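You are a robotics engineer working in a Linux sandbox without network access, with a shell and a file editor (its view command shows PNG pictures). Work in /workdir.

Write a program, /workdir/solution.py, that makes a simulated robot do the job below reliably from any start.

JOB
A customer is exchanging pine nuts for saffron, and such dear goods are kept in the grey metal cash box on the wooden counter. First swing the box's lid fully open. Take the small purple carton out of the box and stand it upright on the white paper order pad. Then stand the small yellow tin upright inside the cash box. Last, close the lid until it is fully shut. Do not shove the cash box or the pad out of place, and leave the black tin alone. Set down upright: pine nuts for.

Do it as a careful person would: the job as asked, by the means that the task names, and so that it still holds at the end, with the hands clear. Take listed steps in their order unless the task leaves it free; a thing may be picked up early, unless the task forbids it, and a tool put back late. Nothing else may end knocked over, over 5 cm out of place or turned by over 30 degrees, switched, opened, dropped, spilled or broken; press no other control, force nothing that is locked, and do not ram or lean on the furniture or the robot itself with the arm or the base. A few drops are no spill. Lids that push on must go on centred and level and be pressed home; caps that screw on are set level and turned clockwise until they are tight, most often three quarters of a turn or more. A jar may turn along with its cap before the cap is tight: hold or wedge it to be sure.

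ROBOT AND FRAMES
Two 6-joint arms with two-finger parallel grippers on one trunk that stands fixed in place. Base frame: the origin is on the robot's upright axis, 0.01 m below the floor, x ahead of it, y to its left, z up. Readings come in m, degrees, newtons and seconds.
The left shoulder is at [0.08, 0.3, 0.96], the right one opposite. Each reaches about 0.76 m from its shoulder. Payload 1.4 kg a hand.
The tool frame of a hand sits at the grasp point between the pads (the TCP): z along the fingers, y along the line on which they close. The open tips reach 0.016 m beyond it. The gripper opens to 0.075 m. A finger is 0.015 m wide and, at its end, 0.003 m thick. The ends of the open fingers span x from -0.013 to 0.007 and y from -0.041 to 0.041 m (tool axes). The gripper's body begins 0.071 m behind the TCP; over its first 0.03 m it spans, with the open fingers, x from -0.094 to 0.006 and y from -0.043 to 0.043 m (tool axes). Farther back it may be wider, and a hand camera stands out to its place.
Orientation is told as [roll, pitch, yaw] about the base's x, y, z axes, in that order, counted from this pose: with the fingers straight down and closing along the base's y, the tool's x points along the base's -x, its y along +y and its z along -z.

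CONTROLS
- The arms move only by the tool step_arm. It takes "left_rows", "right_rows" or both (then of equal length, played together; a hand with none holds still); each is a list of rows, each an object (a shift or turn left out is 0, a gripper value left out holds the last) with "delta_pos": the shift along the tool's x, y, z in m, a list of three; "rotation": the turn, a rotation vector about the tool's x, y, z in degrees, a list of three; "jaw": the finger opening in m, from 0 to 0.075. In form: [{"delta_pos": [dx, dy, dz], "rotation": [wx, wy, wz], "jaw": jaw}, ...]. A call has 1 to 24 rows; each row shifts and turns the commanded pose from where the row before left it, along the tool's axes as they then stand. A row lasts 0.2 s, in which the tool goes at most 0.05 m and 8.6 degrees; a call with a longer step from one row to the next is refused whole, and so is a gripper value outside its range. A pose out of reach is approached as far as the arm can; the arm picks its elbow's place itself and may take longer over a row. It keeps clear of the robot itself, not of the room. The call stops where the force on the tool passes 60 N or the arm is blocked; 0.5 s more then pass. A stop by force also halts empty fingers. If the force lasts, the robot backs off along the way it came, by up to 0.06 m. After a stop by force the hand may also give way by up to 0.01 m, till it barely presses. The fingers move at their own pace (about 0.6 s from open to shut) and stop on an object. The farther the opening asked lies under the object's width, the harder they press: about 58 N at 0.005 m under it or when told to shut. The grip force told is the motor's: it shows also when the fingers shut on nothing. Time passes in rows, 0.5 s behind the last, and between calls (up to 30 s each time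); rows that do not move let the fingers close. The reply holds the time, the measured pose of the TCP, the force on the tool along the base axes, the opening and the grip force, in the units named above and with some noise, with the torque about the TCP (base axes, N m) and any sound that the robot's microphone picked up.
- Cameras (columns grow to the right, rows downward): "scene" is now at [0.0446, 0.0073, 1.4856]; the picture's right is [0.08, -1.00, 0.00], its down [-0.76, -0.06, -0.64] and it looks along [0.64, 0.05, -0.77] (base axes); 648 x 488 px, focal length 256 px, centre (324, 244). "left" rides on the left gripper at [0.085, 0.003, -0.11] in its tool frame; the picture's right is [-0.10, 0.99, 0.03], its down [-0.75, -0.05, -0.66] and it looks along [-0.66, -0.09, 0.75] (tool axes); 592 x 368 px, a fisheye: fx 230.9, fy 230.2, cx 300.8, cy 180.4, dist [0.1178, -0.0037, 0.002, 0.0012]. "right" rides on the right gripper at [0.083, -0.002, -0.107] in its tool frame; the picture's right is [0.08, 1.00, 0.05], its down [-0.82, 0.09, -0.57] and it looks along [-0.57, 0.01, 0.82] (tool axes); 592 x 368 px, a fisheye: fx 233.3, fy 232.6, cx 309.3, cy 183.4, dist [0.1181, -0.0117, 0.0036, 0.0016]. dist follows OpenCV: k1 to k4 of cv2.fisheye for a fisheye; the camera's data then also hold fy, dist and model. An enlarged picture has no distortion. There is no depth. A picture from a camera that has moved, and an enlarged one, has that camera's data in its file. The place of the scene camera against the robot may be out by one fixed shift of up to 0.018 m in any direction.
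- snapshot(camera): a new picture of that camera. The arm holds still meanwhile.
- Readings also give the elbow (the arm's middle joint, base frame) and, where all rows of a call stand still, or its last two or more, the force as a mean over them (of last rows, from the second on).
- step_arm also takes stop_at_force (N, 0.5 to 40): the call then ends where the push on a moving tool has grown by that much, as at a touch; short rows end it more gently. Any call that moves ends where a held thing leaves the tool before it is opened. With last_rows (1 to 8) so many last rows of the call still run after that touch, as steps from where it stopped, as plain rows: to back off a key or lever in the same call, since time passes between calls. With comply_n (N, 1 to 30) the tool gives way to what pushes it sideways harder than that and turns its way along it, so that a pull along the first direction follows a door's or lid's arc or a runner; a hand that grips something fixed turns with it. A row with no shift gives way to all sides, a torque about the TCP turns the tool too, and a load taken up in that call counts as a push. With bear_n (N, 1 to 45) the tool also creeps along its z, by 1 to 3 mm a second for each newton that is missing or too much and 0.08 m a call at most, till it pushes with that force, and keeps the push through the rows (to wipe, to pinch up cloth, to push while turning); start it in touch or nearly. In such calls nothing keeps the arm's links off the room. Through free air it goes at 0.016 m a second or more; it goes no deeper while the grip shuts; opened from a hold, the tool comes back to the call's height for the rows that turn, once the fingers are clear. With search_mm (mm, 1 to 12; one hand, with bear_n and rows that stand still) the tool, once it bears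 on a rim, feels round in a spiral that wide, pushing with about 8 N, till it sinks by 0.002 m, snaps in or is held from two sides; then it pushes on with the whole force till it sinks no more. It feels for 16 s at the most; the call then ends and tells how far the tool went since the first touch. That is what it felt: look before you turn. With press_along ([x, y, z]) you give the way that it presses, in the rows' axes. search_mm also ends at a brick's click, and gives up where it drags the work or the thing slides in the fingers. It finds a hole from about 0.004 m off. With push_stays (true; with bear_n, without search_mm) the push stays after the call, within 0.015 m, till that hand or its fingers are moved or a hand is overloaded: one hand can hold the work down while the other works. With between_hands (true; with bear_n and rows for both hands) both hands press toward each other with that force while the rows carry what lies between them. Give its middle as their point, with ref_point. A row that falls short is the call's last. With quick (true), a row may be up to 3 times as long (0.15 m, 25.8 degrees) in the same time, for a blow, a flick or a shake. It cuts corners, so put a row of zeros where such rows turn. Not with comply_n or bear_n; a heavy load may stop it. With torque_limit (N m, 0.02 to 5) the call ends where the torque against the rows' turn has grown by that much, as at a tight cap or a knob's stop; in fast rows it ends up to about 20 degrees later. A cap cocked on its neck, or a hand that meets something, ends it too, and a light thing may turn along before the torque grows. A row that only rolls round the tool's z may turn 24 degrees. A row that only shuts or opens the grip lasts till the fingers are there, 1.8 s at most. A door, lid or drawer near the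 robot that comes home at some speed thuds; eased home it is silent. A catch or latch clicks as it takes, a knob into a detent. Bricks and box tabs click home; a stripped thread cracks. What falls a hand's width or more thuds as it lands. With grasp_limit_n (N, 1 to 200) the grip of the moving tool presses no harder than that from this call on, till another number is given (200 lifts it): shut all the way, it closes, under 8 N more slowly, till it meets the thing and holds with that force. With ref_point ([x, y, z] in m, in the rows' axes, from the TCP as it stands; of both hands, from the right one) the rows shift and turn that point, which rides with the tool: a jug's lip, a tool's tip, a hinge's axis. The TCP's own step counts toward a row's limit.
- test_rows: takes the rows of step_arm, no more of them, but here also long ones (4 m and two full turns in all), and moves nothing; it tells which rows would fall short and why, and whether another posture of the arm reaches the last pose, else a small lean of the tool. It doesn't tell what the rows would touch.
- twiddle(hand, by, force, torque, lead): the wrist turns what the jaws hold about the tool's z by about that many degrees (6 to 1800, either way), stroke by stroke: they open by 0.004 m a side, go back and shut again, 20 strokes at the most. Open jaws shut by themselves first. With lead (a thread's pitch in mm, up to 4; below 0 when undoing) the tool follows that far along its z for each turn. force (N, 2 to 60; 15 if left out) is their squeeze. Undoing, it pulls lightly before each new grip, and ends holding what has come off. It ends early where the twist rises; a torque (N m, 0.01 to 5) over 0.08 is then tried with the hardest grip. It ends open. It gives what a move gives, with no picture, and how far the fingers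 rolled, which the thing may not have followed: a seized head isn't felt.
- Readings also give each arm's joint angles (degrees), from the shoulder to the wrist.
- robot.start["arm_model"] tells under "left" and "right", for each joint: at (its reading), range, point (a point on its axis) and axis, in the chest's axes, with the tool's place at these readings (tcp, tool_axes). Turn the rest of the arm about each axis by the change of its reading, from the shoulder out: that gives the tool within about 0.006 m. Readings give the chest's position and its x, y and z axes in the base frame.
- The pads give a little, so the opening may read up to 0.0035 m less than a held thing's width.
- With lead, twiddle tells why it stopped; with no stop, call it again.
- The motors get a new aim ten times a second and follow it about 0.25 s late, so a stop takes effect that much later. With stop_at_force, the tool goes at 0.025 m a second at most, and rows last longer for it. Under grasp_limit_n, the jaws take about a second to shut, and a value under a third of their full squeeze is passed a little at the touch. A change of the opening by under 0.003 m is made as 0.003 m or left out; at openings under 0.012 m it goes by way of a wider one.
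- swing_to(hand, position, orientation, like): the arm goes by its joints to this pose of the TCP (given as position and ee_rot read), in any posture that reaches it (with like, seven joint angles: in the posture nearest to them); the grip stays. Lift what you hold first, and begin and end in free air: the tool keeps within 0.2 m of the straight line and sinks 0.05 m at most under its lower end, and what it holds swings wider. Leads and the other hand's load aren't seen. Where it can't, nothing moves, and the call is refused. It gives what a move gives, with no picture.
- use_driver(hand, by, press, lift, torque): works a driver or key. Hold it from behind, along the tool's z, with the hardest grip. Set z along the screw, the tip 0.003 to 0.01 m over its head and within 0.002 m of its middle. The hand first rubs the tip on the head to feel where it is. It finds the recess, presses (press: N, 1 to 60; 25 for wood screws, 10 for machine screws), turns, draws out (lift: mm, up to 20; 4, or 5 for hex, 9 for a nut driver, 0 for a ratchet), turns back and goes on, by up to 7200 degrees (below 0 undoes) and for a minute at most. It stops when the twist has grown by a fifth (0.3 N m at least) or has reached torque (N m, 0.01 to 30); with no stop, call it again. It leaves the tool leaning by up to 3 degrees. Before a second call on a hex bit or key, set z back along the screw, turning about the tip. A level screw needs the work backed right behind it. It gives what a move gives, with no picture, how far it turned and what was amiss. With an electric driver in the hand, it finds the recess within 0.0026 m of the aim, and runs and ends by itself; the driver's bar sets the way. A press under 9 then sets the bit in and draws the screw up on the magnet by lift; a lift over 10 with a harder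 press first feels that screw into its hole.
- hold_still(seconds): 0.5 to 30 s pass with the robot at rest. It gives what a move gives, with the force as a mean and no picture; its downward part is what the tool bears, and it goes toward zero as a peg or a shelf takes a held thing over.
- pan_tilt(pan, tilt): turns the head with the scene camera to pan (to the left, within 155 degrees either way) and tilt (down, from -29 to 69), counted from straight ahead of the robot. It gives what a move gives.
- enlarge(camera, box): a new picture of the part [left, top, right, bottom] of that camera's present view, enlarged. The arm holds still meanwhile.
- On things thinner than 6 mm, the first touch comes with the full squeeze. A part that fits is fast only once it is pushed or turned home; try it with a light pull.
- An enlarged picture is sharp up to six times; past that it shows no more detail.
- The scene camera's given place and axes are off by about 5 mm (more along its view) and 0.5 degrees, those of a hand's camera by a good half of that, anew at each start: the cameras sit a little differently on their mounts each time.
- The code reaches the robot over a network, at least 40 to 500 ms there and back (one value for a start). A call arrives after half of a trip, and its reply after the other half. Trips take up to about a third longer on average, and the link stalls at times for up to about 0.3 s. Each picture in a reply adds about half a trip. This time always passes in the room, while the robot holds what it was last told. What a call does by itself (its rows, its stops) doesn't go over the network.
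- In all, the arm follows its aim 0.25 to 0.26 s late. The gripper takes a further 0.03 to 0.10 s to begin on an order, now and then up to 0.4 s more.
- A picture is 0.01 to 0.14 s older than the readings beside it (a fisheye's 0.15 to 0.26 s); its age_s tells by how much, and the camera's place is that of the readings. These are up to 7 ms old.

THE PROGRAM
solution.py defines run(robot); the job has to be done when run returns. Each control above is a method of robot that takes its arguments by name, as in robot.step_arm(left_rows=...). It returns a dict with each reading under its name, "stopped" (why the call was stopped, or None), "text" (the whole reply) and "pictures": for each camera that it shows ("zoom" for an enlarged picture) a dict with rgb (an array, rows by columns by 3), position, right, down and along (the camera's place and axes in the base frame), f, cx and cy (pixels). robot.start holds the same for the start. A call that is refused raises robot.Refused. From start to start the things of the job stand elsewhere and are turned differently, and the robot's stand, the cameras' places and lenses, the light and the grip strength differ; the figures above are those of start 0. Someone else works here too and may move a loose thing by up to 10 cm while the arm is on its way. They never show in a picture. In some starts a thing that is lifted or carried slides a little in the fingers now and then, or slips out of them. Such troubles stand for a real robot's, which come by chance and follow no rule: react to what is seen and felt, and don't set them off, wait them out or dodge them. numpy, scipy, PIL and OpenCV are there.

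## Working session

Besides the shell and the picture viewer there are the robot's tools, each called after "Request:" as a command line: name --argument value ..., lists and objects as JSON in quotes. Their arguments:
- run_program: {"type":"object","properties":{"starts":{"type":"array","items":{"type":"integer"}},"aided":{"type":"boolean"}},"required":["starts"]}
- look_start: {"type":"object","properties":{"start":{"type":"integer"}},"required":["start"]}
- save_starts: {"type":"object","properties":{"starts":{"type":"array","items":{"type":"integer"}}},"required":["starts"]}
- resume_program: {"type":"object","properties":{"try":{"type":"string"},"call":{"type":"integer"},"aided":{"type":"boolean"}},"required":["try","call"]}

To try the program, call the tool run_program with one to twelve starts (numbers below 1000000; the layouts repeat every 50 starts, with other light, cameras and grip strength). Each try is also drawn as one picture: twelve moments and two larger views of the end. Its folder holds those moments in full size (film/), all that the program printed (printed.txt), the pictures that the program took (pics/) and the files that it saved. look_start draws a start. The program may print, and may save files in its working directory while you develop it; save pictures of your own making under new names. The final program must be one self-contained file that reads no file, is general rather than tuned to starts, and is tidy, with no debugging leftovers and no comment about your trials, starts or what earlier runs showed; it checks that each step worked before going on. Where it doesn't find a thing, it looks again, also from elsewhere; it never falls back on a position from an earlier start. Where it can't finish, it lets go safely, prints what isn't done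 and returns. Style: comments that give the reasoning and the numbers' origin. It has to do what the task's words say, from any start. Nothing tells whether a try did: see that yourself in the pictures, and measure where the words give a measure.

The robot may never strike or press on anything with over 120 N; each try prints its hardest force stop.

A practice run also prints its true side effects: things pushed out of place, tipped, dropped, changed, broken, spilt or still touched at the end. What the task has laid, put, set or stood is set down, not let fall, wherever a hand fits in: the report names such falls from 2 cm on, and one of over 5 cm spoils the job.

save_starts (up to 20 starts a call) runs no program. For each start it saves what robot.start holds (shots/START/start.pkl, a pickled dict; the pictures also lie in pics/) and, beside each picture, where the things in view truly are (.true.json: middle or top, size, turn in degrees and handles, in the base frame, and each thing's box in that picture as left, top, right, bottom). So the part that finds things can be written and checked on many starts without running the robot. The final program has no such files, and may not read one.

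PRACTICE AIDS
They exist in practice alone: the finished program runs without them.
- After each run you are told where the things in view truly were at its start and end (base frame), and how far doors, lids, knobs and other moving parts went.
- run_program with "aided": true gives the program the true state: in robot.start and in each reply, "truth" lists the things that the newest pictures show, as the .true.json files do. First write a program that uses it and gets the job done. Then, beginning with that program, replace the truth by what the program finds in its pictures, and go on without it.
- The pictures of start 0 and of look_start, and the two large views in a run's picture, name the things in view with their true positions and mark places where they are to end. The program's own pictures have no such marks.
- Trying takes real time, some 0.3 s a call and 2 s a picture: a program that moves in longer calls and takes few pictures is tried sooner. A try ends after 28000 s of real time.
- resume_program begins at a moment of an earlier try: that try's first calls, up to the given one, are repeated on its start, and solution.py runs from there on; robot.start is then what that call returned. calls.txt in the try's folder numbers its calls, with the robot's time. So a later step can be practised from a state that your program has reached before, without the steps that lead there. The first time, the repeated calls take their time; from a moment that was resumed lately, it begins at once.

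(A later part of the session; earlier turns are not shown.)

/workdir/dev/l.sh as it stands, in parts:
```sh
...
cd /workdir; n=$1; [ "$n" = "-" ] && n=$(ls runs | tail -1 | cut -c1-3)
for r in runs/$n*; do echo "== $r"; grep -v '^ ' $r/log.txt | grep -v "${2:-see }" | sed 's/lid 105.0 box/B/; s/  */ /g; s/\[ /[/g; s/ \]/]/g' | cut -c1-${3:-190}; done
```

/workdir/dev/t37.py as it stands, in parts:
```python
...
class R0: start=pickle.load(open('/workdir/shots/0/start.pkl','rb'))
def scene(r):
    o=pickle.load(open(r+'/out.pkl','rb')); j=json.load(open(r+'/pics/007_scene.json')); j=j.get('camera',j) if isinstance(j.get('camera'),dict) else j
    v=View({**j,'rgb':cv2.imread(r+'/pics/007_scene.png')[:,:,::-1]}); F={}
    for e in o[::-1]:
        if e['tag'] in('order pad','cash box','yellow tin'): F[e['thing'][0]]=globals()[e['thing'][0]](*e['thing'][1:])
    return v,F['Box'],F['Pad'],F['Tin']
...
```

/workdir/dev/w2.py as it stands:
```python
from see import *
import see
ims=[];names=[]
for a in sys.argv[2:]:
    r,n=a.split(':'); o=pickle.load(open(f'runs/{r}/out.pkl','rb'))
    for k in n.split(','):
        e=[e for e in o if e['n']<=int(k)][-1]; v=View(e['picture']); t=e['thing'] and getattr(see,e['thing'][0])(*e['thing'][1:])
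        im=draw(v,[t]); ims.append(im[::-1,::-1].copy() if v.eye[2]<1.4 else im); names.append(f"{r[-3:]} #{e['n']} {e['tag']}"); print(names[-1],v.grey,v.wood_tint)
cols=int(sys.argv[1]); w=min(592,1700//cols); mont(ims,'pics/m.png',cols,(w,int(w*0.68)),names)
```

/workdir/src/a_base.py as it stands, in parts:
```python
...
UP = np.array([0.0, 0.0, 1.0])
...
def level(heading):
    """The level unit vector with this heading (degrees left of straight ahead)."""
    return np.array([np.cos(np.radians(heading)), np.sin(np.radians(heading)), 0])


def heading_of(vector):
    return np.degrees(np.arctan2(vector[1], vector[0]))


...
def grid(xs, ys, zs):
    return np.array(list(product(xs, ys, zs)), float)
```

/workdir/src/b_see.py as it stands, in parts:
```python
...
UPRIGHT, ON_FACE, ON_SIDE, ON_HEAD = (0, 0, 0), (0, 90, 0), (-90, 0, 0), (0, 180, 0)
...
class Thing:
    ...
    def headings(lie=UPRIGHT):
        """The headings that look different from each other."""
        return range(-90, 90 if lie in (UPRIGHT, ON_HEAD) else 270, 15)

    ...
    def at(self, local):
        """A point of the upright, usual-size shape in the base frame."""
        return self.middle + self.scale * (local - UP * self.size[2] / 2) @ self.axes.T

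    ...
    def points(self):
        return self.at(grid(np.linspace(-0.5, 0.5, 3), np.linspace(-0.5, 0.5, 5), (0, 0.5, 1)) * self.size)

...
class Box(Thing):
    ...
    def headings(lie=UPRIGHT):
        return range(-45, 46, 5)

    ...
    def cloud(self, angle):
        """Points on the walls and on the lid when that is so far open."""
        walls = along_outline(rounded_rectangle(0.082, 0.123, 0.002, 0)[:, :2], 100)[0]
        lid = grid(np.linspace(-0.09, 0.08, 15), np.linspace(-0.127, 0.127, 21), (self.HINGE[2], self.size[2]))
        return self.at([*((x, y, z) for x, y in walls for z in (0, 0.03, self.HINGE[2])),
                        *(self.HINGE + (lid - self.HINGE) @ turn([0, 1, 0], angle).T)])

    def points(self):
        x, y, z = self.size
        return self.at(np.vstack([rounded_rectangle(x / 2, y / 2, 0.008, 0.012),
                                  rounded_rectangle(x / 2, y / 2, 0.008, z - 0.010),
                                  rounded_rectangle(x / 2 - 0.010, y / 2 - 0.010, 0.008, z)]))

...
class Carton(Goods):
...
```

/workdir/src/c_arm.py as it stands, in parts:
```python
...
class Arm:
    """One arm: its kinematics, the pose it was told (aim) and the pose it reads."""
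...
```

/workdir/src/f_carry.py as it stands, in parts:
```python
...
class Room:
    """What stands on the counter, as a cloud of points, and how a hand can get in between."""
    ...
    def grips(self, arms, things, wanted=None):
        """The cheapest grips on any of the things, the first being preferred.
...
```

```bash
cd /workdir/dev; cat t37.py
```

```text
from see import *
import glob,time
say=lambda *a:None
exec(open('/workdir/src/c_arm.py').read()+open('/workdir/src/f_carry.py').read())
class R0: start=pickle.load(open('/workdir/shots/0/start.pkl','rb'))
def scene(r):
    o=pickle.load(open(r+'/out.pkl','rb')); j=json.load(open(r+'/pics/007_scene.json')); j=j.get('camera',j) if isinstance(j.get('camera'),dict) else j
    v=View({**j,'rgb':cv2.imread(r+'/pics/007_scene.png')[:,:,::-1]}); F={}
    for e in o[::-1]:
        if e['tag'] in('order pad','cash box','yellow tin'): F[e['thing'][0]]=globals()[e['thing'][0]](*e['thing'][1:])
    return v,F['Box'],F['Pad'],F['Tin']
def after(thing,take,put):
    A=hand_axes(*put.stance[3:])@hand_axes(*take.stance[3:]).T@thing.axes; top=A[:,2]
    lie=UPRIGHT if top[2]>.9 else ON_HEAD if top[2]<-.9 else ON_SIDE if abs(A[2,1])>.9 and type(thing) is Carton else ON_FACE
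    h=heading_of(A[:,0]) if abs(top[2])>.9 else heading_of(top)-90*(lie==ON_SIDE)
    return type(thing)([*(put.stance[:2]-0.004*level(put.stance[3])[:2]+rng.normal(0,.004,2)),COUNTER],h+rng.normal(0,2),thing.scale,lie)
rng=np.random.default_rng(0)
def legs(v,box,pad,tin,thing,other,goals,ok):
    out=[]; arms=[Arm(R0,'left'),Arm(R0,'right')]
    for _ in range(6):
        if thing.lie==UPRIGHT and ok(thing): break
        t0=time.time(); room=Room(v,box,[box.cloud(105),other.points()],[pad.points(),thing.points(),tin.points()])
        stops=[*room.free_spots,*(box.at(grid((-0.01, -0.03), (-0.04, -0.065), [0.004])) if type(thing) is Carton else [])]
        c,take,put=room.plan(arms,thing,goals,stops)
        if take is None or take.cost+put.cost>150: out.append(f'FAIL {c:.0f}'); break
        thing=after(thing,take,put); out.append(f"{take.arm.side[0]}{take.cost+put.cost:.0f}/{c:.0f} t{take.stance[4]:.0f}>{put.stance[4]:.0f} ({thing.foot[0]*100:.0f},{thing.foot[1]*100:.0f}) {time.time()-t0:.0f}s")
    return ' | '.join(out)
def one(r):
    v,box,pad,tin=scene(r); box=box.moved(0.01*level(box.heading)); c=Carton(box.at((-0.021,0,0)),box.heading,0.96); n=-level(heading_of(pad.foot-[.06,-.3,0]))
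    G=[pad.foot+pad.height*UP+b*n for b in(0,.01,.02)],lambda t:pad.covers(t.foot,.018); H=box.at(grid((-0.005,-0.025),(0,-0.03,-0.06),[0.004])),lambda t:box.covers(t.foot,.015)
    if sys.argv[2]=='up': return r[-2:]+' '+legs(v,box,pad,tin,c,tin,*G)
    g=np.random.default_rng(int(r[-2:])+int(sys.argv[2])); out=[]
    for K,lie in((Tin,ON_FACE),(Tin,ON_FACE),(Carton,[ON_FACE,ON_FACE,ON_SIDE,ON_HEAD][g.integers(4)])):
        a,b=(tin.foot,box.foot) if K is Tin else (c.foot,pad.foot); other=Carton(pad.foot,0) if K is Tin else tin
        while 1:
            t=K(a+(b-a)*g.random()+[*g.normal(0,.02,2),0],g.uniform(-180,180),0.96,lie)
            if (box.covers(t.points(),0.006) or not any(box.covers(p,-0.006) for p in t.points())) and np.linalg.norm(t.foot-other.foot)>0.07: break
        out.append(f"{r[-2:]} {K.__name__} {lie} ({t.foot[0]*100:.0f},{t.foot[1]*100:.0f}) h{t.heading:.0f} {'IN' if box.covers(t.foot) else ''}: "+legs(v,box,pad,tin,t,other,*(H if K is Tin else G)))
    return '\n'.join(out)
if __name__=='__main__':
    from multiprocessing import Pool
    for l in Pool(2).imap(one,sorted(glob.glob('/workdir/runs/'+sys.argv[1]+'*'))): print(l,flush=True)
```

```bash
cd /workdir/dev; cat > t45.py <<'E'
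from t37 import *
v,box,pad,tin=scene('/workdir/runs/100_start157')
c=Carton([0.518,-0.135,0.9],256.6,0.957,ON_FACE); arms=[Arm(R0,'left'),Arm(R0,'right')]; arms[1].offset=np.array([.016,.01,0])
room=Room(v,box,[box.cloud(105),tin.points()],[pad.points(),c.points()])
print(box.foot,box.heading,tin.foot,len(room.free_spots),np.array(room.free_spots)[:,:2].round(2).tolist())
here=room.grips(arms,[c])
for k,g in here.items(): print(g.arm.side,round(g.cost),g.stance[3:],g.width,g.opening,g.bite,k[3:])
n=-level(heading_of(pad.foot-[.06,-.3,0]))
goals=[pad.foot+pad.height*UP+b*n for b in(0,.01,.02)]
stops=[*room.free_spots,*box.at(grid((-0.01, -0.03), (-0.04, -0.065), [0.004]))]
there=room.grips(arms,[Carton(s,h,.957) for s in [*goals,*stops] for h in Carton.headings()])
for k,g in there.items():
    if abs(g.stance[4])in(40,45,50): print('there',g.arm.side,round(g.cost),g.stance,g.width,g.bite,np.array(k[3:]))
E
python t45.py | sed 's/np.float64//g'
```

```text
[0.57 0.02 0.9 ] 4.364194877621267 [ 0.52 -0.28  0.9 ] 14 [[0.44, -0.26], [0.44, -0.23], [0.44, -0.19], [0.44, -0.15], [0.44, -0.12], [0.44, -0.08], [0.44, -0.05], [0.44, -0.01], [0.44, 0.03], [0.44, 0.06], [0.47, -0.19], [0.47, -0.15], [0.51, -0.19], [0.51, -0.15]]
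left 79 [-13.4  50. ] 0.0574 0.0694 (0.004, 0.022) ((-0.0), (-1.0), (-0.0))
left 63 [-13.4  50. ] 0.0574 0.0694 (-0.012, 0.014) ((-0.0), (-1.0), (-0.0))
right 150 [-103.4  -40. ] 0.0632 0.075 (0.004, 0.022) ((-0.77), (-0.0), (-0.64))
right 43 [-13.4  32. ] 0.0574 0.0694 (0.004, 0.022) ((-0.0), (-1.0), (-0.0))
right 49 [-13.4  50. ] 0.0574 0.0694 (-0.012, 0.014) ((-0.0), (-1.0), (-0.0))
right 57 [76.6 40. ] 0.0632 0.075 (0.004, 0.022) ((0.77), (-0.0), (-0.64))
right 57 [76.6 40. ] 0.0632 0.075 (-0.012, 0.014) ((0.77), (-0.0), (-0.64))
right 59 [76.6 45. ] 0.0632 0.075 (0.004, 0.022) ((0.71), (-0.0), (-0.71))
right 57 [76.6 45. ] 0.0632 0.075 (-0.012, 0.014) ((0.71), (-0.0), (-0.71))
right 56 [76.6 50. ] 0.0632 0.075 (0.004, 0.022) ((0.64), (-0.0), (-0.77))
right 54 [76.6 50. ] 0.0632 0.075 (-0.012, 0.014) ((0.64), (-0.0), (-0.77))
there left 27 [  0.57  -0.02   0.94 -15.    50.  ] 0.0632 (0.004, 0.022) [-0.77  0.   -0.64]
there left 33 [ 0.55 -0.01  0.95  0.   50.  ] 0.0632 (-0.012, 0.014) [-0.77  0.   -0.64]
there left 34 [  0.56  -0.01   0.95 -15.    45.  ] 0.0632 (-0.012, 0.014) [-0.71  0.   -0.71]
there left 21 [  0.57  -0.02   0.94 -15.    50.  ] 0.0335 (0.004, 0.022) [-0.77  0.   -0.64]
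there left 28 [ 0.55 -0.01  0.95  0.   50.  ] 0.0335 (-0.012, 0.014) [-0.77  0.   -0.64]
there left 28 [  0.56  -0.01   0.95 -15.    45.  ] 0.0335 (-0.012, 0.014) [-0.71  0.   -0.71]
there left 29 [  0.55  -0.02   0.94 -15.    45.  ] 0.0632 (0.004, 0.022) [-0.71  0.   -0.71]
there left 39 [  0.56  -0.01   0.95 -30.    40.  ] 0.0632 (-0.012, 0.014) [-0.64  0.   -0.77]
there left 23 [  0.55  -0.02   0.94 -15.    45.  ] 0.0335 (0.004, 0.022) [-0.71  0.   -0.71]
there left 32 [  0.56  -0.01   0.95 -30.    40.  ] 0.0335 (-0.012, 0.014) [-0.64  0.   -0.77]
there left 33 [  0.55  -0.02   0.94 -30.    40.  ] 0.0632 (0.004, 0.022) [-0.64  0.   -0.77]
there left 26 [  0.55  -0.02   0.94 -30.    40.  ] 0.0335 (0.004, 0.022) [-0.64  0.   -0.77]
there left 47 [   0.44   -0.08    0.94 -165.    -45.  ] 0.0335 (0.004, 0.022) [ 0.71  0.   -0.71]
there left 46 [   0.44   -0.08    0.94 -165.    -40.  ] 0.0335 (0.004, 0.022) [ 0.64  0.   -0.77]
there left 52 [   0.44   -0.08    0.94 -165.    -45.  ] 0.0632 (0.004, 0.022) [ 0.71  0.   -0.71]
there left 51 [   0.44   -0.08    0.94 -165.    -40.  ] 0.0632 (0.004, 0.022) [ 0.64  0.   -0.77]
there right 8 [ 0.6  -0.21  0.94 15.   40.  ] 0.0335 (0.004, 0.022) [-0.64  0.   -0.77]
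there right 13 [ 0.6  -0.22  0.95 15.   40.  ] 0.0335 (-0.012, 0.014) [-0.64  0.   -0.77]
there right 4 [ 0.62 -0.21  0.94  0.   45.  ] 0.0335 (0.004, 0.022) [-0.71  0.   -0.71]
there right 12 [ 0.61 -0.21  0.95  0.   45.  ] 0.0335 (-0.012, 0.014) [-0.71  0.   -0.71]
there right 5 [ 0.62 -0.21  0.94  0.   50.  ] 0.0335 (0.004, 0.022) [-0.77  0.   -0.64]
there right 13 [ 0.61 -0.21  0.95  0.   50.  ] 0.0335 (-0.012, 0.014) [-0.77  0.   -0.64]
there right 19 [ 0.6  -0.22  0.95 15.   40.  ] 0.0632 (-0.012, 0.014) [-0.64  0.   -0.77]
there right 10 [ 0.62 -0.21  0.94  0.   45.  ] 0.0632 (0.004, 0.022) [-0.71  0.   -0.71]
there right 18 [ 0.61 -0.21  0.95  0.   45.  ] 0.0632 (-0.012, 0.014) [-0.71  0.   -0.71]
there right 11 [ 0.62 -0.21  0.94  0.   50.  ] 0.0632 (0.004, 0.022) [-0.77  0.   -0.64]
there right 19 [ 0.61 -0.21  0.95  0.   50.  ] 0.0632 (-0.012, 0.014) [-0.77  0.   -0.64]
there right 13 [ 0.6  -0.21  0.94 15.   40.  ] 0.0632 (0.004, 0.022) [-0.64  0.   -0.77]
there right 42 [  0.47  -0.19   0.94 135.   -45.  ] 0.0632 (0.004, 0.022) [ 0.71  0.   -0.71]
there right 41 [  0.47  -0.19   0.94 135.   -40.  ] 0.0632 (0.004, 0.022) [ 0.64  0.   -0.77]
there right 37 [  0.47  -0.19   0.94 135.   -45.  ] 0.0335 (0.004, 0.022) [ 0.71  0.   -0.71]
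there right 36 [  0.47  -0.19   0.94 135.   -40.  ] 0.0335 (0.004, 0.022) [ 0.64  0.   -0.77]
```

```bash
cd /workdir; grep -v '^ ' runs/100_start150/log.txt | awk -F'[# ]' '$2>=150 && $2<=237' | grep -v '!! range' | sed 's/lid 105.0 box/B/; s/  */ /g; s/\[ /[/g; s/ \]/]/g; s/np.float64//' | cut -c1-200; python dev/w2.py 3 100_start150:154,161,177,193,211,235
```

```text
#151 wood behind 0 || B 6,-9 y-2 t0
#154 see purple carton [0.494 0.04 0.9] -10.26 0.9799 score 0.9167 || B 6,-9 y-2 t0
#155 see yellow tin [0.501 -0.154 0.9] -0.008049 1.033 score 0.8167 || B 6,-9 y-2 t0
#155 plan direct 35 34.73 ('right', 0.0647) [49.8 4. 93.7 -10.3 50.] [61.2 -16.9 94.5 45. 50.] || B 6,-9 y-2 t0
#155 go 24 0.24 || B 6,-9 y-2 t0
#158 see hand [0.501 0.065 0.921] -11.53 0.9805 ((3.849958954734503), 0, 0) score 0.6083 || B 6,-9 y-2 t0
#158 sight [1.8 25.5 21.] -1.261 3.85 0.6776 0.6083 -0.5 || B 6,-9 y-2 t0
#158 offset [5.5 20. 21.4] || B 6,-9 y-2 t0
#161 see hand [0.502 0.064 0.92] -12.2 0.9798 ((4.044582182689251), 0, 0) score 0.6417 || B 6,-9 y-2 t0
#161 sight [2.3 3.6 -1.6] -0.6714 4.045 0.6826 0.6417 -0.5 || B 6,-9 y-2 t0
#174 held up [-8.9 -8.6 -6.7 -2.5 4.8] || B 6,-9 y-2 t0
#177 see hand [0.502 0.064 0.92] -12.13 0.9798 ((4.021996636510375), 0, 0) score 0.6417 || B 6,-9 y-2 t0
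#177 sight [1.1 4.3 -1.3] 0.06338 4.022 0.6821 0.6417 -1.431e-14 || B 6,-9 y-2 t0
#190 held up [-8.1 -4.5 -7.2 -4.5 2.1 6.4] || B 6,-9 y-2 t0
#193 see hand [0.502 0.064 0.92] -12.31 0.9798 ((4.05711523128386), 0, 0) score 0.6417 || B 6,-9 y-2 t0
#193 sight [1. 5.1 -1.5] -0.178 4.057 0.6684 0.6417 -0.5 || B 6,-9 y-2 t0
#208 held up [-11.4 -5.9 -6.2 -3.5 1.7] || B 6,-9 y-2 t0
#211 see hand [0.502 0.064 0.92] -12.25 0.9798 ((4.1535524230554), 0, 0) score 0.6417 || B 6,-9 y-2 t0
#211 sight [0.9 3.7 -1.8] 0.05724 4.154 0.663 0.6417 -0.4 || B 6,-9 y-2 t0
#233 lowered [-6.5 -6.3 -5.1 -0.8 1.9 5.1 -2.2 -5.7 -7.8 -6.5 -6.1 -4.3] || B 6,-9 y-2 t0 carton [0.498, 0.056, 0.944] t0 y77
#233 down [0.578 0.764 -0.087] || B 6,-9 y-2 t0
#235 see down [0.501 0.059 0.921] -12.25 0.9799 score 0 || B 6,-9 y-2 t0
#236 gripped 0.0671 0.0647 || B 6,-9 y-2 t0
#237 holding 0.0671 || B 6,-9 y-2 t0 carton [0.475, 0.031, 1.026] t1 y77
#237 go 16 0.8506 || B 6,-9 y-2 t0
150 #154 purple carton [ 0.01 -0.07] [0.26 0.31]
150 #161 hand [-0.01 -0.04] [0.24 0.27]
150 #177 hand [-0.01 -0.04] [0.23 0.26]
150 #193 hand [-0.01 -0.04] [0.23 0.26]
150 #211 hand [-0.01 -0.04] [0.24 0.26]
150 #235 down [ 0.01 -0.03] [0.26 0.27]
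```

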